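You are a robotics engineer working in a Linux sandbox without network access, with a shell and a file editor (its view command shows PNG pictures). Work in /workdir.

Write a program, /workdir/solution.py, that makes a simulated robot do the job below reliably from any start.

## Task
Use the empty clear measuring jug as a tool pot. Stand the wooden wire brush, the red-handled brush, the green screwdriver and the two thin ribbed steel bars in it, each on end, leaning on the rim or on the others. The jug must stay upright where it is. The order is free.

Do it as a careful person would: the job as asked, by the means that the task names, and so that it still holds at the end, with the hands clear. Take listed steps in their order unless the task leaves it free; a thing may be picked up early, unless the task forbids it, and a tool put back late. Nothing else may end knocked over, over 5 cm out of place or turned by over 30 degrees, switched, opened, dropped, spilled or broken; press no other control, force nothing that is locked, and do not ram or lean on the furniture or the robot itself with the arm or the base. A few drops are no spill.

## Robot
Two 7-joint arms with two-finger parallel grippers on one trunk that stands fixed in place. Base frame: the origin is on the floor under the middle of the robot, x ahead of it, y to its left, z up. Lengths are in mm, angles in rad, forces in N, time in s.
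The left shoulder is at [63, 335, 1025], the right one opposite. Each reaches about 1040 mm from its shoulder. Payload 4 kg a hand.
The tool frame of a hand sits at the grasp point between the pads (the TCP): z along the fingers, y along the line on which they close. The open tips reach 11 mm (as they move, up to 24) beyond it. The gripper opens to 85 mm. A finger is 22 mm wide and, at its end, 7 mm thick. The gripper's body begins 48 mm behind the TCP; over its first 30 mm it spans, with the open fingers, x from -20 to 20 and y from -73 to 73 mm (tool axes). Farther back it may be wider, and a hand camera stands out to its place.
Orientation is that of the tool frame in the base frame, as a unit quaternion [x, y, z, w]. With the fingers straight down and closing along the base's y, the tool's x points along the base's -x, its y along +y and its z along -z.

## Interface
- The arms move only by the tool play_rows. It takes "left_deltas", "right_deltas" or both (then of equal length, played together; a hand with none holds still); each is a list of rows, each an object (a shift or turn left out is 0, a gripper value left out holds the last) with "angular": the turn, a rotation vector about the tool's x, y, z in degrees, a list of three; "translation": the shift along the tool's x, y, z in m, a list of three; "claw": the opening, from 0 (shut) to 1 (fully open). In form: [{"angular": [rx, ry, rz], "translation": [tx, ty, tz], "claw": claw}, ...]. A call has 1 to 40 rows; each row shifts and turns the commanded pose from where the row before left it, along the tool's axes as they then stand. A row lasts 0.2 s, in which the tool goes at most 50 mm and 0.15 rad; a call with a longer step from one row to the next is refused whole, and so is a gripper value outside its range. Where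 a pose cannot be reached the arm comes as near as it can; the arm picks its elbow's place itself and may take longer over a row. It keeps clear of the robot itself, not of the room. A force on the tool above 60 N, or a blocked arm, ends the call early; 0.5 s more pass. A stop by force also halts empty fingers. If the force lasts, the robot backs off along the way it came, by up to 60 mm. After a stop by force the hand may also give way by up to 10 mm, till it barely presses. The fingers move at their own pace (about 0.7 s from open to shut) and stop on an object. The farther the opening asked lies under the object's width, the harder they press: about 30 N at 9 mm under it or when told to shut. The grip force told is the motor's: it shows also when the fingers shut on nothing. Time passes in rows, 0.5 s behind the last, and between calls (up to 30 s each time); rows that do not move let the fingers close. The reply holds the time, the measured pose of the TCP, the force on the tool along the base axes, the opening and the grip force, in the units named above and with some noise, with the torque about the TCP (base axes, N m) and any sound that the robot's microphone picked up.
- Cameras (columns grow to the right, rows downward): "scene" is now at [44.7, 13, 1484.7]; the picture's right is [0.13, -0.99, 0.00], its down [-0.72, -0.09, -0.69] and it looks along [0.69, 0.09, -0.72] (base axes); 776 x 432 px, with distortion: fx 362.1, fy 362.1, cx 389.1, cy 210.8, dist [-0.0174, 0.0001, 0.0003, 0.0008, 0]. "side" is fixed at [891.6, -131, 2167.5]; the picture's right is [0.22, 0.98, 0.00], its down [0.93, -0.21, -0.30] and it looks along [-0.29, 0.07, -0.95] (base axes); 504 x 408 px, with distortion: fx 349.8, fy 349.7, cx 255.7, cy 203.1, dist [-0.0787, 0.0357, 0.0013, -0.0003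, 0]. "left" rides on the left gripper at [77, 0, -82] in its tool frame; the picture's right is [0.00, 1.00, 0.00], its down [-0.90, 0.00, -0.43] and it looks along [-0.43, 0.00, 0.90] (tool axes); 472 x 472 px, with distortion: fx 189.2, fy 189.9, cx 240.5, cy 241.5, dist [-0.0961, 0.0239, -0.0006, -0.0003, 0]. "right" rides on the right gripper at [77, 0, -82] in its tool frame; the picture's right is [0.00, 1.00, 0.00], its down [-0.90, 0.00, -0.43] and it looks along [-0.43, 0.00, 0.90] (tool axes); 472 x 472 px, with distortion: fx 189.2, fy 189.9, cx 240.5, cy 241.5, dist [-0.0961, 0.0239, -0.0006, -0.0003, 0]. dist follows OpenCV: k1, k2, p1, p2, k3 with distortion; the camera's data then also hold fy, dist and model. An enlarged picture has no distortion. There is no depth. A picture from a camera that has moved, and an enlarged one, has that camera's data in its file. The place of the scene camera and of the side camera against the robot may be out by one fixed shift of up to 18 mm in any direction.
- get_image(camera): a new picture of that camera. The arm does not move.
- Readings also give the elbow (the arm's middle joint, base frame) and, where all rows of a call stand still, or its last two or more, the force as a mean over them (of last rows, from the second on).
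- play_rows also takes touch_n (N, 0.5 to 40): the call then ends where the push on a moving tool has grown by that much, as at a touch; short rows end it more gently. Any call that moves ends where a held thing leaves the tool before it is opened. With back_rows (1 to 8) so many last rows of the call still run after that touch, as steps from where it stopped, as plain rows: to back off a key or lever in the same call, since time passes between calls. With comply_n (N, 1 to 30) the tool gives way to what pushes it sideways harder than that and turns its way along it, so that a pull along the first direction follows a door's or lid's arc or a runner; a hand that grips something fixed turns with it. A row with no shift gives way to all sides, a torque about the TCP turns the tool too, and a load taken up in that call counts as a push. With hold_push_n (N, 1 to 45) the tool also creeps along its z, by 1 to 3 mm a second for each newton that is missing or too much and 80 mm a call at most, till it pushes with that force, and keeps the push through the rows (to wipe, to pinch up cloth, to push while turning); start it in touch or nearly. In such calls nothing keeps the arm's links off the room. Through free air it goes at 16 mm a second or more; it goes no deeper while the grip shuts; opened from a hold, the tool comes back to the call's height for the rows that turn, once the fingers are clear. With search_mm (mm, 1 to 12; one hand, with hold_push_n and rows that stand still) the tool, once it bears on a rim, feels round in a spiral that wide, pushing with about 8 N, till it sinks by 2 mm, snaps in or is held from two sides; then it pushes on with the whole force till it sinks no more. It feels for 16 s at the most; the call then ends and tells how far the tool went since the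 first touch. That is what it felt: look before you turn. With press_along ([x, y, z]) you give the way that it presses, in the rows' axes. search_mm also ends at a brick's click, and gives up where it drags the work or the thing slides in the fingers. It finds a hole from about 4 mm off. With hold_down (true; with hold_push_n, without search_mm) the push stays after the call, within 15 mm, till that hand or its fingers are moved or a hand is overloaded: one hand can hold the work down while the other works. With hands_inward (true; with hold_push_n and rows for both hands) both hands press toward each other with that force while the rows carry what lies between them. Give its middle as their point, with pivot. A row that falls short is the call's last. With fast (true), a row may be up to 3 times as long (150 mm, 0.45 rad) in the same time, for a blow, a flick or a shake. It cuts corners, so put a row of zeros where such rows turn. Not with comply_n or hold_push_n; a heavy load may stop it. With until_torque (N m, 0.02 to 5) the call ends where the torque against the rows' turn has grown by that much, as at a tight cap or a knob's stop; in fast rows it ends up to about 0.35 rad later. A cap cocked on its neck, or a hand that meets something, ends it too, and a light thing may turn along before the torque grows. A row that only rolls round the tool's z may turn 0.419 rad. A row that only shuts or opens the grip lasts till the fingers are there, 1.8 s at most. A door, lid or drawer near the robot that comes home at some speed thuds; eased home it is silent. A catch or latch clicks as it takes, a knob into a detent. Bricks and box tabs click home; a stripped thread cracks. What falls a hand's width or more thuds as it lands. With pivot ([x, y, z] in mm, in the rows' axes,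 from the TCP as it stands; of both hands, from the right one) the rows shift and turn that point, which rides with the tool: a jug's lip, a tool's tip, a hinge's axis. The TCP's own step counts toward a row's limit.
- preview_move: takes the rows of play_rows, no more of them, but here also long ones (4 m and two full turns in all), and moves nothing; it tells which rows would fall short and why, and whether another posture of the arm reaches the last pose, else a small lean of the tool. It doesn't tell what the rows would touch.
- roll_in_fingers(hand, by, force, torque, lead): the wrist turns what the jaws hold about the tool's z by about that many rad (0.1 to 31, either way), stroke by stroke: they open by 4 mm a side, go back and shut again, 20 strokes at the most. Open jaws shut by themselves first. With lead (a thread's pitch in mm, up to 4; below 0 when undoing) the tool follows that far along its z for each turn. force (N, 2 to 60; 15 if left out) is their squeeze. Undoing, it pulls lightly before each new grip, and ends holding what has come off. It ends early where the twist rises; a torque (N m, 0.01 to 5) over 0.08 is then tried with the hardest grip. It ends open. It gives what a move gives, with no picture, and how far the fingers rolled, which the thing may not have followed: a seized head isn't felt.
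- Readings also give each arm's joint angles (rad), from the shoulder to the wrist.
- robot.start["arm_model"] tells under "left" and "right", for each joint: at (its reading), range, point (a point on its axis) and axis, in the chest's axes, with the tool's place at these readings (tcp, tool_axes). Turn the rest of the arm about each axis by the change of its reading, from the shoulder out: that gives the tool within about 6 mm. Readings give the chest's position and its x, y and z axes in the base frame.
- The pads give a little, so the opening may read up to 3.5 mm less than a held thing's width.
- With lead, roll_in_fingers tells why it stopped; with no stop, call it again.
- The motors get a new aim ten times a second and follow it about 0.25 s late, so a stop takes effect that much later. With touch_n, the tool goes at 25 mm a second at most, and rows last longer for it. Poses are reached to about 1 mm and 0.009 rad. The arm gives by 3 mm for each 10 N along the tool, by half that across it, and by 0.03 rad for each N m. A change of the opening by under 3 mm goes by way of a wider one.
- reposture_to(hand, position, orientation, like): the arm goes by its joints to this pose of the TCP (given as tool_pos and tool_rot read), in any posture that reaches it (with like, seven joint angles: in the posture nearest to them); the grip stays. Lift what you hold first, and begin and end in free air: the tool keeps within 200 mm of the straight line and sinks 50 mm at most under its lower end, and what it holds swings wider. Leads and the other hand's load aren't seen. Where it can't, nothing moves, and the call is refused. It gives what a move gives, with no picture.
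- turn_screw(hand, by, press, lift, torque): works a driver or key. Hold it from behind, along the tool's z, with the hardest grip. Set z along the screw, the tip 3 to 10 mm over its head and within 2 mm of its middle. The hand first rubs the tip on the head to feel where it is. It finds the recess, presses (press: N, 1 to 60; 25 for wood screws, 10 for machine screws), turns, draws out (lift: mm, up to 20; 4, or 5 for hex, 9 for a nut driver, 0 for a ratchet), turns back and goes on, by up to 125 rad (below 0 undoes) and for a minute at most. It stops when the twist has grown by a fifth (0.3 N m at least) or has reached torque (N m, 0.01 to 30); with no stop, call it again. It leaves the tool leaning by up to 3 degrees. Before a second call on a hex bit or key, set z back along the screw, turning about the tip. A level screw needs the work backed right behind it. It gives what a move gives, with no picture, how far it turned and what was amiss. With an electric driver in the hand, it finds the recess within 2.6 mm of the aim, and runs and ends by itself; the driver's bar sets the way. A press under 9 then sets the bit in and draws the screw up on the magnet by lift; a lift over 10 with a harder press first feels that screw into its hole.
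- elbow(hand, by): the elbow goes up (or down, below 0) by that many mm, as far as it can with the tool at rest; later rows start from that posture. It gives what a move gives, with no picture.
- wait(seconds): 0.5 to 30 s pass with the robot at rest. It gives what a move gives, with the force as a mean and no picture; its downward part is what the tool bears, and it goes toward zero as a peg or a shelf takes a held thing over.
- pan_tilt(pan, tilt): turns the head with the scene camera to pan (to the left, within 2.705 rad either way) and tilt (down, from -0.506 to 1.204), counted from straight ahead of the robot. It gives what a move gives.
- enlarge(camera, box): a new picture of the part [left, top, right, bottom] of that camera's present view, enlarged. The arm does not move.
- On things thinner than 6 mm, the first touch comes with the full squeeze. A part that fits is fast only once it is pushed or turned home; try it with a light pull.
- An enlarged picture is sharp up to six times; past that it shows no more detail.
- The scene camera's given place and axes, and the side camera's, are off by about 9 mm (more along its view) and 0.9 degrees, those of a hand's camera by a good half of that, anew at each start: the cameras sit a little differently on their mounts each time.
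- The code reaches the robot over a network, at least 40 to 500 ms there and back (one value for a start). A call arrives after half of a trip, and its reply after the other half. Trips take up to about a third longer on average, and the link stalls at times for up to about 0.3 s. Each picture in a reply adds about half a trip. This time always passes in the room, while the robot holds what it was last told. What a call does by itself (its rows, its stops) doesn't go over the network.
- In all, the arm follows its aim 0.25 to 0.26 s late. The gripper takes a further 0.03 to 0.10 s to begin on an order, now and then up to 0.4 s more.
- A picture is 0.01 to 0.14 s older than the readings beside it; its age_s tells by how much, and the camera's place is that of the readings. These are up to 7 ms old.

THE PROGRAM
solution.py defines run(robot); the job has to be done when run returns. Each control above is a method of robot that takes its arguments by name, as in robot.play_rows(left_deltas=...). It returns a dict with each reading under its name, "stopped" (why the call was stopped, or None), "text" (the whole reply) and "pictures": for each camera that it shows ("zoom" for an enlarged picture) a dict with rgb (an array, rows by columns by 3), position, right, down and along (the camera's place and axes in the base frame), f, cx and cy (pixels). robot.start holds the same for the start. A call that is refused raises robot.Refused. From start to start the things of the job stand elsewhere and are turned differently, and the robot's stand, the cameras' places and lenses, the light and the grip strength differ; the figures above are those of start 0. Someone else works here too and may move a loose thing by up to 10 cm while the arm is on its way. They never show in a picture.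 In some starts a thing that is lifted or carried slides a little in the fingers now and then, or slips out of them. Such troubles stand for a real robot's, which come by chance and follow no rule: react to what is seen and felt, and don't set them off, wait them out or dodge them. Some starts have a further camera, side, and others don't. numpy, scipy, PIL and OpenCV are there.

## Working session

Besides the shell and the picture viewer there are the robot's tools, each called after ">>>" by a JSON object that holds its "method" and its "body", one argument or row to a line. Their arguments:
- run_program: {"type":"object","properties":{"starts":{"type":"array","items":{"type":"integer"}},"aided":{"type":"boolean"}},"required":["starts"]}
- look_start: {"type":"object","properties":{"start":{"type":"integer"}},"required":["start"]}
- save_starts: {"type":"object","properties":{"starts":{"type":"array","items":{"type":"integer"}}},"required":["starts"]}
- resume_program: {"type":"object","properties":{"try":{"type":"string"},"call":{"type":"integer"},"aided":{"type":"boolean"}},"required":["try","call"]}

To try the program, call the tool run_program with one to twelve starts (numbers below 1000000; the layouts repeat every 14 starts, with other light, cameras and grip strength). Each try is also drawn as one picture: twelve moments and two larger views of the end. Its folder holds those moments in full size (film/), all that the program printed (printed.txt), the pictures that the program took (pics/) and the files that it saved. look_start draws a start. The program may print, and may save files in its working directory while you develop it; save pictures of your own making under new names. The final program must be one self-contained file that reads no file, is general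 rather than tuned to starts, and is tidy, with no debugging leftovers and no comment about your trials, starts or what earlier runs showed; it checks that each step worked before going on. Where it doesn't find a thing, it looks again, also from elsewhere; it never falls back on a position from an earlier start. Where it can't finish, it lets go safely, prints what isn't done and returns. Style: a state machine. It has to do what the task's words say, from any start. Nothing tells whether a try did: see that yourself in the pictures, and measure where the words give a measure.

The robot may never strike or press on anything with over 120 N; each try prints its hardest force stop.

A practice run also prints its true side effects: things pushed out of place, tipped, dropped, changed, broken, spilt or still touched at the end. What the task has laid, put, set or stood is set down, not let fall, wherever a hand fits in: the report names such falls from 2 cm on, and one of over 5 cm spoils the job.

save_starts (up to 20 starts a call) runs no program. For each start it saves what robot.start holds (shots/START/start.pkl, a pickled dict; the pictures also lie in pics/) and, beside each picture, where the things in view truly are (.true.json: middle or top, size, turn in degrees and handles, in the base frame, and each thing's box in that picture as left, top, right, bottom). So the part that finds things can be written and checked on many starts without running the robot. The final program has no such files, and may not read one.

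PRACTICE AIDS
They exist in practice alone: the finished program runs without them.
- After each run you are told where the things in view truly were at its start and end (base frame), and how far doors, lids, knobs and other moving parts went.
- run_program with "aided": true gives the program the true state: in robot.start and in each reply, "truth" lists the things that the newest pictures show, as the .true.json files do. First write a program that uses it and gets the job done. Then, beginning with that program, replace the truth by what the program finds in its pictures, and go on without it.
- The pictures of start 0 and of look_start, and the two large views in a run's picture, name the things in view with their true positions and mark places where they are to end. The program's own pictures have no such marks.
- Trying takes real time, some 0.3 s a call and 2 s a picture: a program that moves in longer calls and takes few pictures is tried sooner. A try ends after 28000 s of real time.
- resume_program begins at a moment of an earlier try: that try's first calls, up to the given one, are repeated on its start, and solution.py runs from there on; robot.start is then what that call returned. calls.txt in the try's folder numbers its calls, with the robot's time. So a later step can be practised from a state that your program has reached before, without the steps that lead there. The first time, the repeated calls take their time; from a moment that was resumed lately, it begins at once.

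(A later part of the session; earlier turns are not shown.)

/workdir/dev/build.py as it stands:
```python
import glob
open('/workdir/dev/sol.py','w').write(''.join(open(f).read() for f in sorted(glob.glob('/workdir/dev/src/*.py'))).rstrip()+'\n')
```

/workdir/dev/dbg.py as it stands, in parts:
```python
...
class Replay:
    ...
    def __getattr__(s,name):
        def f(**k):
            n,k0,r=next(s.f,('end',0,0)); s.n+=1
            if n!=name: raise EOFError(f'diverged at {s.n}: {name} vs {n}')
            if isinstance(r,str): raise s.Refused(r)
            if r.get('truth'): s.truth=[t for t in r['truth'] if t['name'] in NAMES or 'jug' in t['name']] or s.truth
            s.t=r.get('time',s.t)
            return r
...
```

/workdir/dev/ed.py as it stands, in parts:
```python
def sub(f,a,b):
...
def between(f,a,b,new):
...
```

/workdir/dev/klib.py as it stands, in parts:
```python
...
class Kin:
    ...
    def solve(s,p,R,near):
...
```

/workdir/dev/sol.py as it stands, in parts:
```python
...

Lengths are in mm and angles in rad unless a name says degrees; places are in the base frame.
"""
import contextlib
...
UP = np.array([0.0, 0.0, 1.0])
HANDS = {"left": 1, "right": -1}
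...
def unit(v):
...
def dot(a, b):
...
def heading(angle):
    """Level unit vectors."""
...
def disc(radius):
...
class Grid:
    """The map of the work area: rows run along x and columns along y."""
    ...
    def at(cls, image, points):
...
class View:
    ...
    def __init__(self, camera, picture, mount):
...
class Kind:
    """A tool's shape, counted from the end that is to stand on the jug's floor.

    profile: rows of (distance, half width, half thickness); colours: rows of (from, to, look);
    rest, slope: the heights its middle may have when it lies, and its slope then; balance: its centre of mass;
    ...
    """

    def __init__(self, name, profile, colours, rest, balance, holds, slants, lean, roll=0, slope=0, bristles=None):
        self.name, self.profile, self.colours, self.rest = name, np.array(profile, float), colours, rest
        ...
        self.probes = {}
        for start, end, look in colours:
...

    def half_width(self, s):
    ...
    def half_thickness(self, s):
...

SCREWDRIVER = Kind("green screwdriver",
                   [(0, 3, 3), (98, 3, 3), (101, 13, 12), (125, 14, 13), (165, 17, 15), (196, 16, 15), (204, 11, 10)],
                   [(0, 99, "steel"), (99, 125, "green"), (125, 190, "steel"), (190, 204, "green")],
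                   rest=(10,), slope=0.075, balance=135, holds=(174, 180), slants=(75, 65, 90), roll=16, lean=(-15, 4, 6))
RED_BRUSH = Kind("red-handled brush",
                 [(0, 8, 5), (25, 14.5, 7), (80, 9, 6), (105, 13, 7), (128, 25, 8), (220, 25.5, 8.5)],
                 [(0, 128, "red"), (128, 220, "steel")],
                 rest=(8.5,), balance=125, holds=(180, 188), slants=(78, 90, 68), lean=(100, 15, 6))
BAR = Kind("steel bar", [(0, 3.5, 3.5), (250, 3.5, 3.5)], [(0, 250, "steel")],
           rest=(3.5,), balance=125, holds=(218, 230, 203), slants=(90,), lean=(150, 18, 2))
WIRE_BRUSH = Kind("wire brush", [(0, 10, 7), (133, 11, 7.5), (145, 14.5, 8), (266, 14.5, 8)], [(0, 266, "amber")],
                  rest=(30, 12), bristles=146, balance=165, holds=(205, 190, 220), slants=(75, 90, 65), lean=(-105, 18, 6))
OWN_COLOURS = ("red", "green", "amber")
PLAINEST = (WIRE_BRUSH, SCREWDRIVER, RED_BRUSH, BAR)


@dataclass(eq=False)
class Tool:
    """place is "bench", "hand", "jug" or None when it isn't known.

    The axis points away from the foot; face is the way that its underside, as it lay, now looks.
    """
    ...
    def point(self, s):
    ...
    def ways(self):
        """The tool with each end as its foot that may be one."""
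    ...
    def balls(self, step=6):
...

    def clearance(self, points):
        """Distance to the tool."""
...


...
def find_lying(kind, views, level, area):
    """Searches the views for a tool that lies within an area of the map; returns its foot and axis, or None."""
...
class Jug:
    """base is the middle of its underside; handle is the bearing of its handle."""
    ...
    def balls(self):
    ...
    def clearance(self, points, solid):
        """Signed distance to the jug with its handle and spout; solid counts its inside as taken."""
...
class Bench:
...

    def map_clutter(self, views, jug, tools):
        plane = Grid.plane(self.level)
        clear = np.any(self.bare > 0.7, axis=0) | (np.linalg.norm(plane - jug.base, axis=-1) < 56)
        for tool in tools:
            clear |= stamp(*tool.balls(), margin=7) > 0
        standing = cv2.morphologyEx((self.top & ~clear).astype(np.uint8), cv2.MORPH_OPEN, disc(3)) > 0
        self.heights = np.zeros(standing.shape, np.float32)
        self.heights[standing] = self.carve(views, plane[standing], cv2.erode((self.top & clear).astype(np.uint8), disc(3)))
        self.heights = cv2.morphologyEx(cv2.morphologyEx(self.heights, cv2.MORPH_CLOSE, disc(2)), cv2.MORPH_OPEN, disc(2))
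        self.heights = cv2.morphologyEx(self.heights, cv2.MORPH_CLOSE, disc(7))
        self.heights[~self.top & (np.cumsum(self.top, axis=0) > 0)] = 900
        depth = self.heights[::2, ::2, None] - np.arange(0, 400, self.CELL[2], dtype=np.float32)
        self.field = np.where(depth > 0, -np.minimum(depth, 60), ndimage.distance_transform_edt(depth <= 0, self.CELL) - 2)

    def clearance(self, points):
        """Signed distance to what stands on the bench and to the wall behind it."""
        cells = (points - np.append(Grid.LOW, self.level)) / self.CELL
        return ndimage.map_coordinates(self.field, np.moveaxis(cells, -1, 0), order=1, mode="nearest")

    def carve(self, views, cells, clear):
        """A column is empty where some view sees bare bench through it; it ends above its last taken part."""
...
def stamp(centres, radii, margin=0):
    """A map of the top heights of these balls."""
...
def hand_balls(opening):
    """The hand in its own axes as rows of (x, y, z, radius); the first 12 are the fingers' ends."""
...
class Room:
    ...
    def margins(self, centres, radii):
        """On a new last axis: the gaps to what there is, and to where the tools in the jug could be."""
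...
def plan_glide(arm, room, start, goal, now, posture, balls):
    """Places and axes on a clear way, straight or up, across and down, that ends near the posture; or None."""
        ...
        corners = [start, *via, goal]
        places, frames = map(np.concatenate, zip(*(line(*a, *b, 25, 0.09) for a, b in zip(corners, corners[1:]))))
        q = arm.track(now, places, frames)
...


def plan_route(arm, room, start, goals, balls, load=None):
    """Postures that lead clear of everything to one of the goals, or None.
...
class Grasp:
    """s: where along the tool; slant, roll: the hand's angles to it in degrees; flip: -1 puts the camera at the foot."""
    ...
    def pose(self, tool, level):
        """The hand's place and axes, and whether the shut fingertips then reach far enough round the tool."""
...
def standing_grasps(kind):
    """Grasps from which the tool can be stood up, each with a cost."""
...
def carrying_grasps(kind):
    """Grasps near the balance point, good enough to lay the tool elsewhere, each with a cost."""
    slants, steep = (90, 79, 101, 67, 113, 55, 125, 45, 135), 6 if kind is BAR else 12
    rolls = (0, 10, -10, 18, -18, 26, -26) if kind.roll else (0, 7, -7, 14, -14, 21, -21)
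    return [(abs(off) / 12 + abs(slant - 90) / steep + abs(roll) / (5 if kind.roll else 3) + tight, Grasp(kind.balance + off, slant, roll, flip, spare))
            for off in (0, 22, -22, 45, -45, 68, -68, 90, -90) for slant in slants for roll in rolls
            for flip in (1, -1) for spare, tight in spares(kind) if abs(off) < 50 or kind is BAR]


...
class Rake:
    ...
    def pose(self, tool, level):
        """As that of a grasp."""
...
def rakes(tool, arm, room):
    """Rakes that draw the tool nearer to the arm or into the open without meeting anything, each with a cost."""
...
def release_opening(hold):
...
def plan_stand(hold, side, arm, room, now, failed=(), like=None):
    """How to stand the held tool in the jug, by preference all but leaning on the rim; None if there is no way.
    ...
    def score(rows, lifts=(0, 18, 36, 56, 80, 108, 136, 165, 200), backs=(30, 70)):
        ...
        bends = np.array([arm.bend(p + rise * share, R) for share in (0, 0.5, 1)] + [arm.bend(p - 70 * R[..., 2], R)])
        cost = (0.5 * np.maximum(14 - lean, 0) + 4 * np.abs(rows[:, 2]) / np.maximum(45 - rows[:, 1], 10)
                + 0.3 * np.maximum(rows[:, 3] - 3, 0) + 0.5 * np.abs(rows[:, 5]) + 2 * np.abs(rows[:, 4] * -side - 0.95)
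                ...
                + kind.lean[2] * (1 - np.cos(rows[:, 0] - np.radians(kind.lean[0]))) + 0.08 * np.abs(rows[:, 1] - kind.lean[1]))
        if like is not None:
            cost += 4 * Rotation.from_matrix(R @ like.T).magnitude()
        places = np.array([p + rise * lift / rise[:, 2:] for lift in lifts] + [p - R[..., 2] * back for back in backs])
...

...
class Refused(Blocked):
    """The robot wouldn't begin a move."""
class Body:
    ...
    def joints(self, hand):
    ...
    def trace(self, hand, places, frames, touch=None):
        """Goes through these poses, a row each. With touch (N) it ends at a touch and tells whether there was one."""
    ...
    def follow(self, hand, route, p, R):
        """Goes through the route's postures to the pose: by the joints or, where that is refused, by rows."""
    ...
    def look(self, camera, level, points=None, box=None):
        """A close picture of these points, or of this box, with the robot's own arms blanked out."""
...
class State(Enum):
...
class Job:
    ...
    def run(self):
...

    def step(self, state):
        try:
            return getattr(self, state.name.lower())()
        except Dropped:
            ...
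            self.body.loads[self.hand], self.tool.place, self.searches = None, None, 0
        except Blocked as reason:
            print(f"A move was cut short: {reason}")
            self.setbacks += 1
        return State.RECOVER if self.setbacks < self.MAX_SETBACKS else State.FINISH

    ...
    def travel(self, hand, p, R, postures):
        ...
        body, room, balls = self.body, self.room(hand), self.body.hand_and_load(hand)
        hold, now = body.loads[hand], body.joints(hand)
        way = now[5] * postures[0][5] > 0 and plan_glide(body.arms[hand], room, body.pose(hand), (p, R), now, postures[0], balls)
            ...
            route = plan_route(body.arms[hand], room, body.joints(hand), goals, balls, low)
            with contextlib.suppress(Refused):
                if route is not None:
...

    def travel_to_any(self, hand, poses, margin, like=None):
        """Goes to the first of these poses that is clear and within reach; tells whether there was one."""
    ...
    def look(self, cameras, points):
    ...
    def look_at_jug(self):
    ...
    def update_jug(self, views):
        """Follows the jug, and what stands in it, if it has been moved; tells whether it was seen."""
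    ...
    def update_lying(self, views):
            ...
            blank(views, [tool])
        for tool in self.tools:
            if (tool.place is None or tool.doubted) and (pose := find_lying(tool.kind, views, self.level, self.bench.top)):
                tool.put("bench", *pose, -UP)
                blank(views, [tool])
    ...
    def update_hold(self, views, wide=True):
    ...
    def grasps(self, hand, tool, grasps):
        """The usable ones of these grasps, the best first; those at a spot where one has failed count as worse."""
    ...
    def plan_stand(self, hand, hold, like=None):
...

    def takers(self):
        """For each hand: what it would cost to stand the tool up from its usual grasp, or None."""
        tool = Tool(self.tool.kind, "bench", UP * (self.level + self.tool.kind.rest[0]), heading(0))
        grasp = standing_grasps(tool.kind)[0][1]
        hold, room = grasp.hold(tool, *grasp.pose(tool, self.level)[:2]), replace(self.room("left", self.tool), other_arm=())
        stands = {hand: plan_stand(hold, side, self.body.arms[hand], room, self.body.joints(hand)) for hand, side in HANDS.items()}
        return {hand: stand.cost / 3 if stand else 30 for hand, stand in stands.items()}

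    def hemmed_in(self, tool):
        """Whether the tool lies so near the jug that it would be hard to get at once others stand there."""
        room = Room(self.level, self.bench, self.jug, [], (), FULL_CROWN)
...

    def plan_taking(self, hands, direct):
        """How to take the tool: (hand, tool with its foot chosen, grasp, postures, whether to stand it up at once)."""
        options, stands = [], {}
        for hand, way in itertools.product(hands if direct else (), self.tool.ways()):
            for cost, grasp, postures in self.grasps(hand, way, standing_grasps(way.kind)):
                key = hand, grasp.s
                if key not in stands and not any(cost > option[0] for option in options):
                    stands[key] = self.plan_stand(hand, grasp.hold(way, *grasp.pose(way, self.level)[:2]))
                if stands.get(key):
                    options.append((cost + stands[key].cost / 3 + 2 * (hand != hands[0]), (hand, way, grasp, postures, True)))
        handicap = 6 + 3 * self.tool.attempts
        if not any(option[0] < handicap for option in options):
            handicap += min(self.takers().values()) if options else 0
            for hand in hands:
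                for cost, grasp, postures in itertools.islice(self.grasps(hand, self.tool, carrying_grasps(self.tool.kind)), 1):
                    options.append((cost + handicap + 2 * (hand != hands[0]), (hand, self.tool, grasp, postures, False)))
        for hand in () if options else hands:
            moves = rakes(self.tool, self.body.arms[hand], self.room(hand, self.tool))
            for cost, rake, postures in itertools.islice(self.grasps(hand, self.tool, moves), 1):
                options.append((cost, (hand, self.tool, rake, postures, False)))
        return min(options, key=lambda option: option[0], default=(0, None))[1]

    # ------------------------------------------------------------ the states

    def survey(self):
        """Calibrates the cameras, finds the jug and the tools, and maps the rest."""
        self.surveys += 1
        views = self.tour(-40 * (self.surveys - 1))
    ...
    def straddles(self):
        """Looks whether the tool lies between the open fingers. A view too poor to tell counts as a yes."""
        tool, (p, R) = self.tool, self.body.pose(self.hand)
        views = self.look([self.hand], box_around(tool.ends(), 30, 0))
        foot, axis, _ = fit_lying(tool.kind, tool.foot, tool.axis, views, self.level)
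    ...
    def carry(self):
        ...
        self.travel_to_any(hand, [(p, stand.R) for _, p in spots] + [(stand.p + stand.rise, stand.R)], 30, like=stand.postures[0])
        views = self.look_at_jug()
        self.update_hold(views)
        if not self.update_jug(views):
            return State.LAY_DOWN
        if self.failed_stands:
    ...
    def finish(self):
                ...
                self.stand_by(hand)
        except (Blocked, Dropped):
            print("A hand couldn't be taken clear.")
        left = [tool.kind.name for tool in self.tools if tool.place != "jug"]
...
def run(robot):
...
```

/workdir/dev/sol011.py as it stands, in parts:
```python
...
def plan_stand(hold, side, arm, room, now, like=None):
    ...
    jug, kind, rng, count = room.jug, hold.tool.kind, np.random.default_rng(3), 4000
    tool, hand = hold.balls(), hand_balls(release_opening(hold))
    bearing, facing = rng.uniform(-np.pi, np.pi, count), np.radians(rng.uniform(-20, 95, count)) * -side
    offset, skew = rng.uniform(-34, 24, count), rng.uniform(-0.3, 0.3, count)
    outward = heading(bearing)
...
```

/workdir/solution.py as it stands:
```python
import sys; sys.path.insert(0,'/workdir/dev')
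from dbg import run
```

```bash
cd /workdir/dev; sed -n '368,430p' ../runs/022_start54/log.txt | cut -c1-190; ls ../runs/022_start54/ov_3[2-9]*
```

```text
  plan c5.8 foot[-28.6  12.5] 8@157 az22 pit-4 q[ 0.7  0.2  0.   1.5 -1.  -0.4  1.1]
   323 play2 t757.6 r p[ 653.5   60.9 1412.9] F0.9 w7.1 q[ 0.8  0.2  0.1  1.5 -1.  -0.4  1.1]
   324 play40 t766.5 r p[ 659.4   59.5 1294. ] F1.1 w7.1 q[ 0.7  0.3 -0.1  1.7 -0.6 -0.7  0.6]
   325 play40 t775.3 r p[ 666.    57.5 1173. ] F0.9 w7.1 q[ 0.6  0.5 -0.1  1.9 -0.4 -1.   0.4]
   326 play13 t778.8 r p[ 667.4   56.1 1133.7] F1.8 w7.1 q[ 0.6  0.6 -0.1  1.9 -0.4 -1.1  0.4]
   327 play23 t783.1 r p[ 667.1   55.4 1117.3] F1.6 w7.1 q[ 0.6  0.7 -0.1  1.9 -0.3 -1.1  0.3] STOP stopped in row 17 (right hand): the force on the tool changed by as mu
  jug True val1.27 shift[-2.3  1.4] err[-2.6  1.5] yaw68.0 z[900.0, 1045.0]
== RELEASE t783.1 cpu91
   331 play1 t786.5 r p[ 667.1   55.4 1117.2] F1.7 w21.9 q[ 0.6  0.7 -0.1  1.9 -0.3 -1.1  0.3]
   332 play12 t789.7 r p[ 601.2   28.6 1112.9] F0.5 w21.9 q[ 0.6  0.6 -0.1  2.2 -0.4 -1.3  0.3]
== INSPECT t789.7 cpu91
   333 play12 t793.2 r p[ 571.4 -232.  1150.6] F0.7 w21.9 q[-0.5  0.4 -0.1  1.9  1.7 -1.3 -0.9]
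  jug True val2.42 shift[ 1.1 -2.1] err[-2.6  1.5] yaw68.0 z[900.0, 1045.0]
  stand green:jug foot[ 0.4 -3.8  4. ] 16@-39 err[ 0.4 -2.4 -0.7] z[902.0, 1107.0] true18@-47 seen 92 93 94
  stand red-h:jug foot[10.2 -5.9  8.3] 19@84 err[ 1.9 -0.2  5.9] z[899.0, 1117.0] true22@112 seen 92 90 93
  stand wire :jug foot[-7.6  6.3  5.1] 22@-118 err[-12.1  -0.5  -5.8] z[903.0, 1169.0] true11@-115 seen 94 92 94
  stand steel:jug foot[-27.8  11.5   4. ] 8@159 err[ 0.4 -1.9  1.3] z[904.0, 1152.0] seen 95 97 94
== CHOOSE t793.2 cpu95
== REACH t793.2 cpu97 right steel bar Grasp(s=218, slant=90, roll=0, flip=1, spare=30) direct=True
   337 play1 t801.8 r p[ 571.5 -231.6 1150.6] F0.6 w37.7 q[-0.5  0.4 -0.1  1.9  1.7 -1.3 -0.9]
   338 repo t805.0 r p[ 694.6 -193.2 1087.4] F0.9 w37.7 q[-0.2  0.4 -0.1  1.9  1.3 -0.6 -1.1] dq0.02
   339 repo t810.4 r p[ 714.3 -196.  1017.2] F1.0 w37.7 q[ 0.2  0.6 -0.1  1.3  0.4  0.8 -1.5] dq0.01
   340 repo t813.3 r p[ 644.9 -161.5  997. ] F0.7 w37.7 q[ 0.3  0.8  0.   0.9 -0.   1.5 -1.8] dq0.02
  lying steel:bench c[635.1 -65.3 904.9] yaw-85 err[0.1 1.7 0.9] z[900.0, 907.0] seen 99 99
== GRIP t813.3 cpu97
   343 play2 t816.0 r p[ 643.4 -158.5  996.5] F0.7 w37.7 q[ 0.3  0.8  0.   0.9 -0.   1.5 -1.8]
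   344 play16 t820.0 r p[ 643.4 -157.9  934.1] F0.8 w37.7 q[ 0.3  0.8  0.   1.  -0.   1.3 -1.8]
   345 play14 t823.6 r p[ 642.6 -159.2  922.9] F2.2 w37.7 q[ 0.3  0.8  0.   1.  -0.   1.3 -1.8] STOP stopped in row 14 (right hand): the force on the tool changed by as mu
   346 play2 t824.8 r p[ 643.3 -155.9  925.1] F1.2 w37.7 q[ 0.3  0.8  0.   1.  -0.   1.3 -1.8]
  straddles True steel share0.66 exp1.00 fit1.00 lat0 along6
   348 play1 t826.9 r p[ 643.3 -156.1  925.4] F0.6 w7.2 q[ 0.3  0.8  0.   1.  -0.   1.3 -1.8]
   349 play9 t829.6 r p[ 644.3 -159.2  997.1] F0.5 w7.2 q[ 0.3  0.8  0.   0.8 -0.   1.5 -1.8]
== CARRY t829.6 cpu97
   350 repo t834.1 r p[ 768.7 -179.4 1036.8] F1.5 w7.2 q[ 0.1  0.8  0.   0.8 -0.4  1.2 -0.8] dq0.02
   351 repo t837.0 r p[ 775.  -177.5 1054.6] F1.6 w7.2 q[ 0.   0.8  0.   0.8 -0.6  1.3 -0.2] dq0.01
   352 repo t839.7 r p[ 785.8 -182.8 1081.5] F2.2 w7.2 q[-0.1  0.8  0.   0.8 -0.8  1.3  0.4] dq0.02
   353 repo t843.6 r p[ 750.2 -174.1 1133. ] F1.7 w7.2 q[-0.2  0.8 -0.   0.9 -1.2  1.4  1.4] dq0.05
   354 reposture_to REFUSED it found no way there; nothing moved
   355 play22 t849.3 r p[ 729.8 -183.6 1182.4] F1.0 w7.2 q[-0.4  1.  -0.3  1.1 -1.5  1.5  1.9]
   356 play2 t850.5 r p[ 728.6 -182.5 1181.2] F1.7 w7.2 q[-0.4  1.  -0.3  1.1 -1.6  1.6  1.9]
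  hold steel:hand foot[ -29.1 -155.    76.7] 15@-67 err[ 0.1 -2.2  0.1] z[977.0, 1222.0] seen 84 35 88
  hold s 216->214 slant 90.5->90.6 same=False
  jug True val1.75 shift[ 1.3 -1.6] err[-2.6  1.5] yaw68.0 z[900.0, 1045.0]
   360 play16 t857.6 r p[ 772.4  -85.8 1403.5] F1.3 w7.2 q[-0.1  1.  -0.3  0.4 -1.5  1.3  1.3]
  plan c15.4 foot[ -3.9 -16.6] 14@-68 az78 pit-13 q[-0.1  0.9  0.   0.4 -1.8  1.4  1.3]
== LOWER t857.6 cpu100
  hold steel:hand foot[ 20.3 -58.6 297.3] 14@-72 err[ 2.3 -1.6 -0.9] z[1199.0, 1444.0] seen 55 38 84
  hold s 214->215 slant 90.6->90.4 same=False
  jug True val1.56 shift[ 1.1 -1.1] err[-2.6  1.5] yaw68.0 z[900.0, 1045.0]
   364 play2 t861.1 r p[ 771.2  -88.3 1401.5] F1.1 w7.2 q[-0.1  1.  -0.3  0.4 -1.5  1.3  1.3]
   365 play40 t870.0 r p[ 759.4  -72.4 1282.1] F1.3 w7.2 q[-0.2  0.9 -0.3  0.9 -1.6  1.3  1.7]
   366 play40 t878.8 r p[ 750.4  -55.6 1162.1] F2.1 w7.2 q[-0.2  1.  -0.3  1.1 -1.6  1.4  2. ]
   367 play14 t882.5 r p[ 748.5  -47.2 1120.7] F2.1 w7.2 q[-0.2  1.1 -0.3  1.1 -1.6  1.4  2.1]
   368 play23 t885.0 r p[ 749.   -47.  1114.7] F1.5 w7.2 q[-0.2  1.1 -0.3  1.1 -1.6  1.4  2.1] STOP stopped in row 8 (right hand): the force on the tool changed by as muc
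  jug True val1.60 shift[ 1.5 -8. ] err[-1.3 -0.4] yaw60.0 z[900.0, 1045.0]
== RELEASE t885.0 cpu101
   372 play1 t888.2 r p[ 748.7  -48.1 1114.4] F0.4 w21.7 q[-0.2  1.1 -0.3  1.1 -1.6  1.4  2.1]
   373 play12 t891.5 r p[ 733.2 -114.3 1097.8] F0.5 w21.7 q[-0.3  1.1 -0.3  1.2 -1.6  1.5  2.1]
== INSPECT t891.5 cpu101
   374 play10 t894.4 r p[ 574.4 -238.2 1153.7] F0.2 w21.7 q[-0.6  0.4 -0.2  1.9 -1.5  1.3  2.3]
  jug True val2.24 shift[ 0.3 -1.4] err[-1.3 -0.4] yaw60.0 z[900.0, 1045.0]
  stand green:jug foot[ 4.4 -6.9  4. ] 14@-50 err[ 2.5 -5.2  0.4] z[902.0, 1107.0] true18@-52 seen 94 94 92
  stand red-h:jug foot[ 6.7 -7.6  5.2] 21@80 err[-0.5  1.9  2.3] z[899.0, 1116.0] true23@108 seen 92 90 92
../runs/022_start54/ov_320.jpg
../runs/022_start54/ov_321.jpg
../runs/022_start54/ov_334.jpg
../runs/022_start54/ov_335.jpg
../runs/022_start54/ov_336.jpg
../runs/022_start54/ov_341.jpg
../runs/022_start54/ov_342.jpg
../runs/022_start54/ov_357.jpg
../runs/022_start54/ov_358.jpg
../runs/022_start54/ov_359.jpg
../runs/022_start54/ov_361.jpg
../runs/022_start54/ov_362.jpg
../runs/022_start54/ov_363.jpg
../runs/022_start54/ov_375.jpg
../runs/022_start54/ov_376.jpg
../runs/022_start54/ov_377.jpg
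```

```bash
cd /workdir/dev; cp sol.py sol022.py; python -c "import black" ; python -m pyflakes sol.py; awk 'length>120{print FILENAME":"FNR": "$0}' src/*.py | sed 's#src/##'
```

```text
20_tools.py:11:     best leant, its foot's distance that way, and how much that matters; bristles: where those begin that stand off its underside.
20_tools.py:40:                    rest=(10,), slope=0.075, balance=135, holds=(174, 180), slants=(75, 65, 90), roll=16, lean=(-15, 4, 6))
20_tools.py:48:                   rest=(30, 12), bristles=146, balance=165, holds=(205, 190, 220), slants=(75, 90, 65), lean=(-105, 18, 6))
20_tools.py:88:         along, out, across = np.moveaxis((points - self.point(s)) @ np.array([self.axis, face, np.cross(face, self.axis)]).T, -1, 0)
20_tools.py:191:         witnesses = {tuple(view.position.round(-1)) for view, good in zip(views, np.minimum(shares, agreements)) if good > 0.45}
20_tools.py:213:         rows = np.array([(slide, 0.03 * swivel, 0, 0, 0) for slide in range(-48, 49, 4) for swivel in range(-swivels, swivels + 1)])
35_bench.py:26:         self.heights[standing] = self.carve(views, plane[standing], cv2.erode((self.top & clear).astype(np.uint8), disc(3)))
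35_bench.py:27:         self.heights = cv2.morphologyEx(cv2.morphologyEx(self.heights, cv2.MORPH_CLOSE, disc(2)), cv2.MORPH_OPEN, disc(2))
35_bench.py:31:         self.field = np.where(depth > 0, -np.minimum(depth, 60), ndimage.distance_transform_edt(depth <= 0, self.CELL) - 2)
40_arm.py:66:                 move = pull + (J @ np.linalg.solve(J.transpose(0, 2, 1) @ J + 1e-3 * np.eye(6), rest[..., None]))[..., 0]
50_plan.py:106:         parts = [np.linalg.norm(np.maximum(35 - room.margins(centres, radii), 0), axis=1) * np.sqrt(pace / 20 + 0.1), 0.4 * pace,
50_plan.py:135:     """s: where along the tool; slant, roll: the hand's angles to it in degrees; flip: -1 puts the camera at the foot."""
50_plan.py:186:     return [(abs(off) / 12 + abs(slant - 90) / steep + abs(roll) / (5 if kind.roll else 3) + tight, Grasp(kind.balance + off, slant, roll, flip, spare))
50_plan.py:240:         return max(far - 640, 0) + max(170 - near_jug, 0) + max(45 - np.mean(room.clearance(centres + shift) - radii), 0)
50_plan.py:242:     for off, side, pitch, stroke in itertools.product(range(-90, 61, 30), (1, -1), (85, 70, 57, 46, 37, 30), (35, 70, 110)):
50_plan.py:296:     tool, hand, flat = hold.balls(), hand_balls(release_opening(hold)), kind.half_width(170) > 1.5 * kind.half_thickness(170)
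50_plan.py:306:                 + 5 * flat * (1 - np.abs(dot(unit(R[..., 2] * (1, 1, 0)), outward))) + 10 * np.maximum(0.4 - bends.min(0), 0)
50_plan.py:307:                 + kind.lean[2] * (1 - np.cos(rows[:, 0] - np.radians(kind.lean[0]))) + 0.08 * np.abs(rows[:, 1] - kind.lean[1]))
50_plan.py:353:     free = np.minimum(room.clearance(points).min(1) - kind.profile[:, 1].max() - 16, Grid.at(room.bench.inset, points).min(1) - 30)
60_body.py:96:         stops = np.vstack([np.linspace(a, b, int(np.abs(b - a).max() / 1.0) + 2)[1:] for a, b in zip(corners, corners[1:])])
70_job.py:82:         way = now[5] * postures[0][5] > 0 and plan_glide(body.arms[hand], room, body.pose(hand), (p, R), now, postures[0], balls)
70_job.py:89:         for goals, low in ((postures[:2], load), (postures[1::-1], load), (postures[:2], None), (postures[1::-1], None)):
70_job.py:170:             if (tool.place is None or tool.doubted) and (pose := find_lying(tool.kind, views, self.level, self.bench.top)):
70_job.py:213:         hold, room = grasp.hold(tool, *grasp.pose(tool, self.level)[:2]), replace(self.room("left", self.tool), other_arm=())
70_job.py:214:         stands = {hand: plan_stand(hold, side, self.body.arms[hand], room, self.body.joints(hand)) for hand, side in HANDS.items()}
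70_job.py:233:                     options.append((cost + stands[key].cost / 3 + 2 * (hand != hands[0]), (hand, way, grasp, postures, True)))
70_job.py:238:                 for cost, grasp, postures in itertools.islice(self.grasps(hand, self.tool, carrying_grasps(self.tool.kind)), 1):
70_job.py:239:                     options.append((cost + handicap + 2 * (hand != hands[0]), (hand, self.tool, grasp, postures, False)))
70_job.py:359:         spots = [(lift / 60 + away / 100 + abs(bearing - 100) / 60, stand.p + UP * lift + away * heading(np.radians(side * bearing)))
70_job.py:362:         self.travel_to_any(hand, [(p, stand.R) for _, p in spots] + [(stand.p + stand.rise, stand.R)], 30, like=stand.postures[0])
70_job.py:404:         if np.hypot(*off) < Jug.radius(0) + 5 and height < Jug.FLOOR + (8 if touched else 3) + 4 * min(len(self.failed_stands), 2):Traceback (most recent call last):
  File "<string>", line 1, in <module>
    import black
ModuleNotFoundError: No module named 'black'
python3.13: No module named pyflakes
```

```bash
cd /workdir/dev; cat ed.py rp.py; grep -h "plan NONE" ../runs/01[6-9]*/log.txt ../runs/02*/log.txt | wc -l; grep -h "  plan c" ../runs/01[7-9]*/log.txt ../runs/02[12]*/log.txt | awk '{sub("c","",$2); print int($2/5)*5}' | sort -n | uniq -c | tr '\n' ';'; for r in 017 019 021 022; do python summ.py $r; done | grep -o "\[[^]]*\]" | sort | uniq -c | sort -rn
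```

```text
def sub(f,a,b):
    f='/workdir/dev/'+(f if f.endswith('.py') else 'src/'+next(x for x in __import__('os').listdir('/workdir/dev/src') if x.startswith(f)))
    s=open(f).read(); assert s.count(a)==1,(f,s.count(a),a); open(f,'w').write(s.replace(a,b))
def between(f,a,b,new):
    f='/workdir/dev/'+(f if f.endswith('.py') else 'src/'+next(x for x in __import__('os').listdir('/workdir/dev/src') if x.startswith(f)))
    s=open(f).read(); assert s.count(a)==1,(f,s.count(a),a); i=s.index(a); k=s.index(b,i) if b else len(s); open(f,'w').write(s[:i]+new+s[k:])
"""Replays a run and pickles (job state, views) at each update_* call: rp.py RUN"""
import sys,os,glob,pickle,copy
sys.path.insert(0,'/workdir/dev')
from dbg import *
def load(d):
    a=list(records(d)); return a[0],a[1:]
KINDS={k.name:k for k in (SCREWDRIVER,RED_BRUSH,WIRE_BRUSH,BAR)}
def cases(d,name=None):
    start,calls=load(d); f=open(d+'/cases.pkl','rb')
    while True:
        try: c=pickle.load(f)
        except EOFError: return
        if name and c['name']!=name: continue
        def mk(c=c):
            vs=[]
            for cam,n,mount,typ,mask in c['views']:
                v=View(cam,calls[n-1][2]['pictures']['zoom'],mount); v.read_colours(c['level'],typ); v.n=n
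                m=np.unpackbits(mask)[:v.light.size].reshape(v.light.shape)>0
                for im in v.looks.values(): im[m]=np.nan
                vs.append(v)
            return vs
        c['mk']=mk; c['n']=c['views'][0][1]
        c['tools']=[Tool(KINDS[k],p,ft,ax,fc) for k,p,ft,ax,fc in c['tools']]; c['jug']=Jug(*c['jug'])
        yield c
def true_lying(truth,kind):
    out=[]
    for t in truth:
        if NAMES.get(t['name']) is kind and t['foot_top_z'][1]<945:
            c=np.array(t['centre']); a=heading(np.radians(t['yaw']))
            if t.get('handles'):
                s=np.sign((c-t['handles'][0])@a); a=a*s*(-1 if kind is SCREWDRIVER else 1)
            c[2]=900+(32 if kind is WIRE_BRUSH else kind.rest[0]); a=unit(a+UP*kind.slope)
            out.append((c-a*kind.length/2,a))
    return out
1
     91 0;     41 5;     30 10;     11 15;      6 20;      2 25;     26 [All five tools stand in the jug.]
      7 [green screwdriver slipped out of the fingers.]
      4 [steel bar didn't reach the jug's floor.]
      3 [wire brush slipped out of the fingers.]
      3 [A move was cut short: the elbow left its way]
      2 [steel bar couldn't be gripped there.]
      2 [red-handled brush didn't reach the jug's floor]
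      2 [green screwdriver isn't where it was.]
      2 [A move was cut short: the hand fell short]
      1 [steel bar slipped out of the fingers.]
      1 [steel bar isn't where it was.]
      1 [red-handled brush slipped out of the fingers.]
      1 [red-handled brush couldn't be gripped there.]
      1 [green screwdriver couldn't be gripped there.]
      1 [A move was cut short: stopped (left hand): the]
```

```bash
cd /workdir/dev; cat > /tmp/tidy.py <<'EOF'
from ed import *
between('20','''    """A tool's shape, counted''','''    def __init__(self, name, profile''','''    """A tool's shape, counted from the end that is to stand on the jug's floor, and how it is handled.

    profile: rows of (distance, half width, half thickness). colours: rows of (from, to, look).
    rest, slope: the heights that its middle may have when it lies, and its slope then.
    balance: its centre of mass. bristles: where those begin that stand off its underside.
    holds: where it is gripped for standing it up. slants: the hand's angles to it there in degrees, the best first.
    roll: how far the hand may lean sideways, in degrees.
    lean: the bearing in degrees at which it is best leant, its foot's distance that way, and how much that matters.
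    """

''')
between('20','SCREWDRIVER = Kind(','OWN_COLOURS =','''SCREWDRIVER = Kind(
    "green screwdriver",
    profile=[(0, 3, 3), (98, 3, 3), (101, 13, 12), (125, 14, 13), (165, 17, 15), (196, 16, 15), (204, 11, 10)],
    colours=[(0, 99, "steel"), (99, 125, "green"), (125, 190, "steel"), (190, 204, "green")],
    rest=(10,), slope=0.075, balance=135, holds=(174, 180), slants=(75, 65, 90), roll=16, lean=(-15, 4, 6))
RED_BRUSH = Kind(
    "red-handled brush",
    profile=[(0, 8, 5), (25, 14.5, 7), (80, 9, 6), (105, 13, 7), (128, 25, 8), (220, 25.5, 8.5)],
    colours=[(0, 128, "red"), (128, 220, "steel")],
    rest=(8.5,), balance=125, holds=(180, 188), slants=(78, 90, 68), lean=(100, 15, 6))
WIRE_BRUSH = Kind(
    "wire brush",
    profile=[(0, 10, 7), (133, 11, 7.5), (145, 14.5, 8), (266, 14.5, 8)],
    colours=[(0, 266, "amber")],
    rest=(30, 12), bristles=146, balance=165, holds=(205, 190, 220), slants=(75, 90, 65), lean=(-105, 18, 6))
BAR = Kind(
    "steel bar",
    profile=[(0, 3.5, 3.5), (250, 3.5, 3.5)],
    colours=[(0, 250, "steel")],
    rest=(3.5,), balance=125, holds=(218, 230, 203), slants=(90,), lean=(150, 18, 2))
''')
sub('20','''        along, out, across = np.moveaxis((points - self.point(s)) @ np.array([self.axis, face, np.cross(face, self.axis)]).T, -1, 0)
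''','''        axes = np.column_stack([self.axis, face, np.cross(face, self.axis)])
        along, out, across = np.moveaxis((points - self.point(s)) @ axes, -1, 0)
''')
sub('20','''        witnesses = {tuple(view.position.round(-1)) for view, good in zip(views, np.minimum(shares, agreements)) if good > 0.45}
''','''        good = np.minimum(shares, agreements) > 0.45
        witnesses = {tuple(view.position.round(-1)) for view in itertools.compress(views, good)}
''')
sub('20','''        rows = np.array([(slide, 0.03 * swivel, 0, 0, 0) for slide in range(-48, 49, 4) for swivel in range(-swivels, swivels + 1)])
''','''        rows = np.array([(slide, 0.03 * swivel, 0, 0, 0)
                         for slide in range(-48, 49, 4) for swivel in range(-swivels, swivels + 1)])
''')
between('35','    def map_clutter','    def clearance','''    def map_clutter(self, views, jug, tools):
        """Maps what else stands on the bench, and the wall behind it, as a field of distances."""
        plane = Grid.plane(self.level)
        clear = np.any(self.bare > 0.7, axis=0) | (np.linalg.norm(plane - jug.base, axis=-1) < 56)
        for tool in tools:
            clear |= stamp(*tool.balls(), margin=7) > 0
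        standing = cv2.morphologyEx((self.top & ~clear).astype(np.uint8), cv2.MORPH_OPEN, disc(3)) > 0
        surely_clear = cv2.erode((self.top & clear).astype(np.uint8), disc(3))
        heights = np.zeros(standing.shape, np.float32)
        heights[standing] = self.carve(views, plane[standing], surely_clear)
        for operation, radius in ((cv2.MORPH_CLOSE, 2), (cv2.MORPH_OPEN, 2), (cv2.MORPH_CLOSE, 7)):
            heights = cv2.morphologyEx(heights, operation, disc(radius))
        heights[~self.top & (np.cumsum(self.top, axis=0) > 0)] = 900
        depth = heights[::2, ::2, None] - np.arange(0, 400, self.CELL[2], dtype=np.float32)
        outside = ndimage.distance_transform_edt(depth <= 0, self.CELL) - 2
        self.field = np.where(depth > 0, -np.minimum(depth, 60), outside)

''')
sub('40','''                move = pull + (J @ np.linalg.solve(J.transpose(0, 2, 1) @ J + 1e-3 * np.eye(6), rest[..., None]))[..., 0]
''','''                damped = J.transpose(0, 2, 1) @ J + 1e-3 * np.eye(6)
                move = pull + (J @ np.linalg.solve(damped, rest[..., None]))[..., 0]
''')
sub('50','''        parts = [np.linalg.norm(np.maximum(35 - room.margins(centres, radii), 0), axis=1) * np.sqrt(pace / 20 + 0.1), 0.4 * pace,
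                 np.diff(path, axis=1) * [40, 40, 60, 40, 25, 25, 20],
''','''        nearness = np.linalg.norm(np.maximum(35 - room.margins(centres, radii), 0), axis=1)
        parts = [nearness * np.sqrt(pace / 20 + 0.1), 0.4 * pace, np.diff(path, axis=1) * [40, 40, 60, 40, 25, 25, 20],
''')
sub('50','''    """s: where along the tool; slant, roll: the hand's angles to it in degrees; flip: -1 puts the camera at the foot."""
''','''    """How a lying tool is gripped.

    s: where along the tool. slant, roll: the hand's angles to it in degrees. flip: -1 puts the camera at the foot.
    spare: how much wider than the tool the fingers open.
    """
''')
sub('50','''    rolls = (0, 10, -10, 18, -18, 26, -26) if kind.roll else (0, 7, -7, 14, -14, 21, -21)
    return [(abs(off) / 12 + abs(slant - 90) / steep + abs(roll) / (5 if kind.roll else 3) + tight, Grasp(kind.balance + off, slant, roll, flip, spare))
''','''    rolls, askew = ((0, 10, -10, 18, -18, 26, -26), 5) if kind.roll else ((0, 7, -7, 14, -14, 21, -21), 3)
    return [(abs(off) / 12 + abs(slant - 90) / steep + abs(roll) / askew + tight,
             Grasp(kind.balance + off, slant, roll, flip, spare))
''')
sub('50','''        return max(far - 640, 0) + max(170 - near_jug, 0) + max(45 - np.mean(room.clearance(centres + shift) - radii), 0)

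    for off, side, pitch, stroke in itertools.product(range(-90, 61, 30), (1, -1), (85, 70, 57, 46, 37, 30), (35, 70, 110)):
''','''        free = np.mean(room.clearance(centres + shift) - radii)
        return max(far - 640, 0) + max(170 - near_jug, 0) + max(45 - free, 0)

    pitches, strokes = (85, 70, 57, 46, 37, 30), (35, 70, 110)
    for off, side, pitch, stroke in itertools.product(range(-90, 61, 30), (1, -1), pitches, strokes):
''')
sub('50','''    tool, hand, flat = hold.balls(), hand_balls(release_opening(hold)), kind.half_width(170) > 1.5 * kind.half_thickness(170)
''','''    tool, hand = hold.balls(), hand_balls(release_opening(hold))
    flat = kind.half_width(170) > 1.5 * kind.half_thickness(170)
''')
between('50','''        cost = (0.5 * np.maximum(14 - lean, 0)''','''        if like is not None:
            cost += 4''','''        bearing, along, across, rim_gap, facing, slant = rows.T
        cost = (0.5 * np.maximum(14 - lean, 0) + 4 * np.abs(across) / np.maximum(45 - along, 10)
                + 0.3 * np.maximum(rim_gap - 3, 0) + 0.5 * np.abs(slant) + 2 * np.abs(facing * -side - 0.95)
                + 5 * flat * (1 - np.abs(dot(unit(R[..., 2] * (1, 1, 0)), outward)))
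                + 10 * np.maximum(0.4 - bends.min(0), 0)
                + kind.lean[2] * (1 - np.cos(bearing - np.radians(kind.lean[0]))) + 0.08 * np.abs(along - kind.lean[1]))
''')
sub('50','''    free = np.minimum(room.clearance(points).min(1) - kind.profile[:, 1].max() - 16, Grid.at(room.bench.inset, points).min(1) - 30)
''','''    free = np.minimum(room.clearance(points).min(1) - kind.profile[:, 1].max() - 16,
                      Grid.at(room.bench.inset, points).min(1) - 30)
''')
sub('60','''        stops = np.vstack([np.linspace(a, b, int(np.abs(b - a).max() / 1.0) + 2)[1:] for a, b in zip(corners, corners[1:])])
''','''        stops = np.vstack([np.linspace(a, b, int(np.abs(b - a).max()) + 2)[1:] for a, b in itertools.pairwise(corners)])
''')
sub('50','for a, b in zip(corners, corners[1:]))))','for a, b in itertools.pairwise(corners))))')
between('70','''        hold, now = body.loads[hand], body.joints(hand)''','''            with contextlib''','''        arm, hold, now = body.arms[hand], body.loads[hand], body.joints(hand)
        wrist_stays = now[5] * postures[0][5] > 0
        if wrist_stays and (way := plan_glide(arm, room, body.pose(hand), (p, R), now, postures[0], balls)):
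            body.trace(hand, *way)
            if np.abs(body.joints(hand) - postures[0]).max() > 0.35:
                body.follow(hand, postures[:1], p, R)
            return
        load = hold and hold.foot + hold.axis * hold.tool.kind.balance
        for low, goals in itertools.product((load, None), (postures[:2], postures[1::-1])):
            route = plan_route(arm, room, body.joints(hand), goals, balls, low)
''')
sub('70','''        for tool in self.tools:
            if (tool.place is None or tool.doubted) and (pose := find_lying(tool.kind, views, self.level, self.bench.top)):
''','''        for tool in [tool for tool in self.tools if tool.place is None or tool.doubted]:
            if pose := find_lying(tool.kind, views, self.level, self.bench.top):
''')
between('70','''    def takers(self):''','''    def hemmed_in''','''    def takers(self):
        """For each hand: what it would cost to stand the tool up from its usual grasp."""
        body, kind = self.body, self.tool.kind
        tool, grasp = Tool(kind, "bench", UP * (self.level + kind.rest[0]), heading(0)), standing_grasps(kind)[0][1]
        hold = grasp.hold(tool, *grasp.pose(tool, self.level)[:2])
        room = replace(self.room("left", self.tool), other_arm=())
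        stands = [plan_stand(hold, side, body.arms[hand], room, body.joints(hand)) for hand, side in HANDS.items()]
        return {hand: stand.cost / 3 if stand else 30 for hand, stand in zip(HANDS, stands)}

''')
between('70','''    def plan_taking(''','''    # ------------------------------------------------------------ the states''','''    def plan_taking(self, hands, direct):
        """How to take the tool: (hand, tool with its foot chosen, grasp, postures, whether to stand it up at once).

        The first of the hands is preferred. Raking is the last resort; None if even that can't be done.
        """
        tool, options, stands = self.tool, [], {}
        extra = {hand: 2 * (hand != hands[0]) for hand in hands}
        for hand, way in itertools.product(hands if direct else (), tool.ways()):
            for cost, grasp, postures in self.grasps(hand, way, standing_grasps(way.kind)):
                key = hand, grasp.s
                if key not in stands and not any(cost > option[0] for option in options):
                    stands[key] = self.plan_stand(hand, grasp.hold(way, *grasp.pose(way, self.level)[:2]))
                if stands.get(key):
                    options.append((cost + stands[key].cost / 3 + extra[hand], (hand, way, grasp, postures, True)))
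        handicap = 6 + 3 * tool.attempts
        if not any(option[0] < handicap for option in options):
            handicap += min(self.takers().values()) if options else 0
            for hand in hands:
                for cost, grasp, postures in itertools.islice(self.grasps(hand, tool, carrying_grasps(tool.kind)), 1):
                    options.append((cost + handicap + extra[hand], (hand, tool, grasp, postures, False)))
        for hand in () if options else hands:
            moves = rakes(tool, self.body.arms[hand], self.room(hand, tool))
            for cost, rake, postures in itertools.islice(self.grasps(hand, tool, moves), 1):
                options.append((cost, (hand, tool, rake, postures, False)))
        return min(options, key=lambda option: option[0], default=(0, None))[1]

''')
between('70','''        spots = [(lift / 60''','''        views = self.look_at_jug()
        self.update_hold(views)
        if not self.update_jug(views):
            return State.LAY_DOWN''','''        spots = [(lift / 60 + away / 100 + abs(bearing - 100) / 60,
                  stand.p + UP * lift + away * heading(np.radians(side * bearing)))
                 for lift in (70, 130, 190, 260) for away in (140, 180, 220) for bearing in (100, 80, 60, 125)]
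        spots.sort(key=lambda spot: spot[0] + max(self.bench.front + 120 - spot[1][0], 0) / 30)
        places = [p for _, p in spots] + [stand.p + stand.rise]
        self.travel_to_any(hand, [(p, stand.R) for p in places], 30, like=stand.postures[0])
''')
sub('70','''        if np.hypot(*off) < Jug.radius(0) + 5 and height < Jug.FLOOR + (8 if touched else 3) + 4 * min(len(self.failed_stands), 2):
''','''        allowance = (8 if touched else 3) + 4 * min(len(self.failed_stands), 2)
        if np.hypot(*off) < Jug.radius(0) + 5 and height < Jug.FLOOR + allowance:
''')
EOF
cp /tmp/tidy.py tidy1.py; python tidy1.py && python build.py && awk 'length>120{print FNR": "$0}' sol.py; grep -n "heights" *.py | grep -v "^sol\|^tidy" | head; cat > t_replay.py <<'EOF'
"""t_replay.py DIR...: replays recorded tries with the present code and compares the calls."""
import sys,os,io,contextlib
sys.path.insert(0,'/workdir/dev')
from dbg import *
class Cmp(Replay):
    worst=0
    def __getattr__(s,name):
        def f(**k):
            n,k0,r=next(s.f,('end',0,0)); s.n+=1
            if n!=name: raise EOFError(f'diverged at {s.n}: {name} vs {n}')
            def flat(x):
                if isinstance(x,dict): return [v for kk in sorted(x) for v in flat(x[kk])]
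                if isinstance(x,(list,tuple)): return [v for y in x for v in flat(y)]
                return [] if isinstance(x,str) else [float(x)]
            a,b=flat(k),flat(k0)
            if len(a)!=len(b): raise EOFError(f'diverged at {s.n}: {name} sizes')
            if a: s.worst=max(s.worst,np.abs(np.subtract(a,b)).max())
            if isinstance(r,str): raise s.Refused(r)
            return r
        return f
for d in sys.argv[1:]:
    r=Cmp(d)
    try:
        with contextlib.redirect_stdout(io.StringIO()) as o: sol.run(r)
        print(d,'same',r.n,'calls; worst',r.worst,o.getvalue().splitlines()[-1])
    except EOFError as e: print(d,e,r.worst)
EOF
(python t_replay.py ../runs/022_start54 > /tmp/r1.txt 2>&1 &  python t_replay.py ../runs/021_start47 > /tmp/r2.txt 2>&1; wait); cat /tmp/r1.txt /tmp/r2.txt
```

```text
t_end.py:8:    pickle.dump(dict(level=j.level,bench=(j.bench.field,j.bench.heights,j.bench.inset,j.bench.front,j.bench.top),jug=(j.jug.base,j.jug.handle),tools=[(t.kind.name,t.place,t.foot,t.axis,t.face) for t in j.tools]),open('/tmp/rp/end_'+name+'.pkl','wb'))
t_map.py:7:im=cv2.applyColorMap(np.clip(j.bench.heights*0.9,0,255).astype(np.uint8),cv2.COLORMAP_JET)
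t_rake.py:5:    im=cv2.cvtColor(np.clip(j.bench.heights*2+60*(j.bench.heights>0)+30*j.bench.top,0,255).astype(np.uint8),cv2.COLOR_GRAY2BGR)
../runs/022_start54 same 377 calls; worst 0 All five tools stand in the jug.
../runs/021_start47 same 299 calls; worst 0 All five tools stand in the jug.
```

```bash
cd /workdir/dev; python - <<'EOF'
from ed import *
sub('70','''        except Blocked as reason:
            print(f"A move was cut short: {reason}")
            self.setbacks += 1
''','''        except (Blocked, ValueError) as reason:
            print(f"The step {state.name} was cut short: {reason}")
            self.setbacks += 1
''')
sub('70','''    def step(self, state):
        try:''','''    def step(self, state):
        """Runs one state. A slip, a blocked move or a fit with nothing to go on leads to RECOVER."""
        try:''')
sub('70','''        except (Blocked, Dropped):
            print("A hand''','''        except (Blocked, Dropped, ValueError):
            print("A hand''')
sub('00','''Lengths are in mm and angles in rad unless a name says degrees; places are in the base frame.
''','''The robot maps the bench from its head and hand cameras, then takes the tools one by one, turns each upright,
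lowers it till its foot is felt on the jug's floor, lets it lean on the rim and looks how it stands.
The state machine is the class Job at the end.

Lengths are in mm and angles in rad unless degrees are named; places are in the base frame.
''')
EOF
python build.py; python - <<'EOF'
import ast,re,collections
src=open('/workdir/dev/sol.py').read(); t=ast.parse(src)
words=collections.Counter(re.findall(r'[A-Za-z_]\w*',src))
for n in ast.walk(t):
    if isinstance(n,(ast.FunctionDef,ast.ClassDef)) and words[n.name]<2: print('unused def',n.name)
    if isinstance(n,ast.FunctionDef):
        st={x.id for x in ast.walk(n) if isinstance(x,ast.Name) and isinstance(x.ctx,ast.Store)}|{a.arg for a in n.args.args}
        ld={x.id for x in ast.walk(n) if isinstance(x,ast.Name) and isinstance(x.ctx,ast.Load)}
        u=st-ld-{'_','self'}
        if u: print(n.name,u)
attrs_s={x.attr for x in ast.walk(t) if isinstance(x,ast.Attribute) and isinstance(x.ctx,ast.Store)}
attrs_l={x.attr for x in ast.walk(t) if isinstance(x,ast.Attribute) and isinstance(x.ctx,ast.Load)}
print('attrs',attrs_s-attrs_l)
print([w for w in ('contextlib','itertools','field','replace','auto','ndimage','least_squares') if words[w]<2])
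L=src.split('\n')
for i,l in enumerate(L):
    if l.startswith('# -----'):
        k=0
        while L[i-1-k]=='': k+=1
        print(i,k,l[-20:])
EOF
cat build.py
```

```text
unused def survey
unused def choose
straddles {'p'}
unused def carry
unused def release
unused def lay_down
unused def inspect
unused def search
unused def recover
attrs set()
[]
24 2 ----------- geometry
70 2 ----------- pictures
239 2 ---------- the tools
469 1 ------------ the jug
589 1 ---------- the bench
652 2 ----------- the arms
796 2 ----------- planning
1180 2 ---------- the robot
1324 3 ------------ the job
import glob
open('/workdir/dev/sol.py','w').write(''.join(open(f).read() for f in sorted(glob.glob('/workdir/dev/src/*.py'))).rstrip()+'\n')
```

```bash
cd /workdir/dev; python - <<'EOF'
from ed import *
sub('70','tool, (p, R) = self.tool, self.body.pose(self.hand)\n        views = self.look([self.hand]','tool, R = self.tool, self.body.pose(self.hand)[1]\n        views = self.look([self.hand]')
open('build.py','w').write('''import glob
open('/workdir/dev/sol.py','w').write('\\n\\n\\n'.join(open(f).read().strip() for f in sorted(glob.glob('/workdir/dev/src/*.py')))+'\\n')
''')
EOF
python build.py; python t_replay.py ../runs/022_start49; cp sol.py sol023.py; cp sol.py ../solution.py; wc ../solution.py; awk 'length>120' ../solution.py | wc -l
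```

```text
../runs/022_start49 same 253 calls; worst 0 All five tools stand in the jug.
 1833 11702 94585 ../solution.py
0
```

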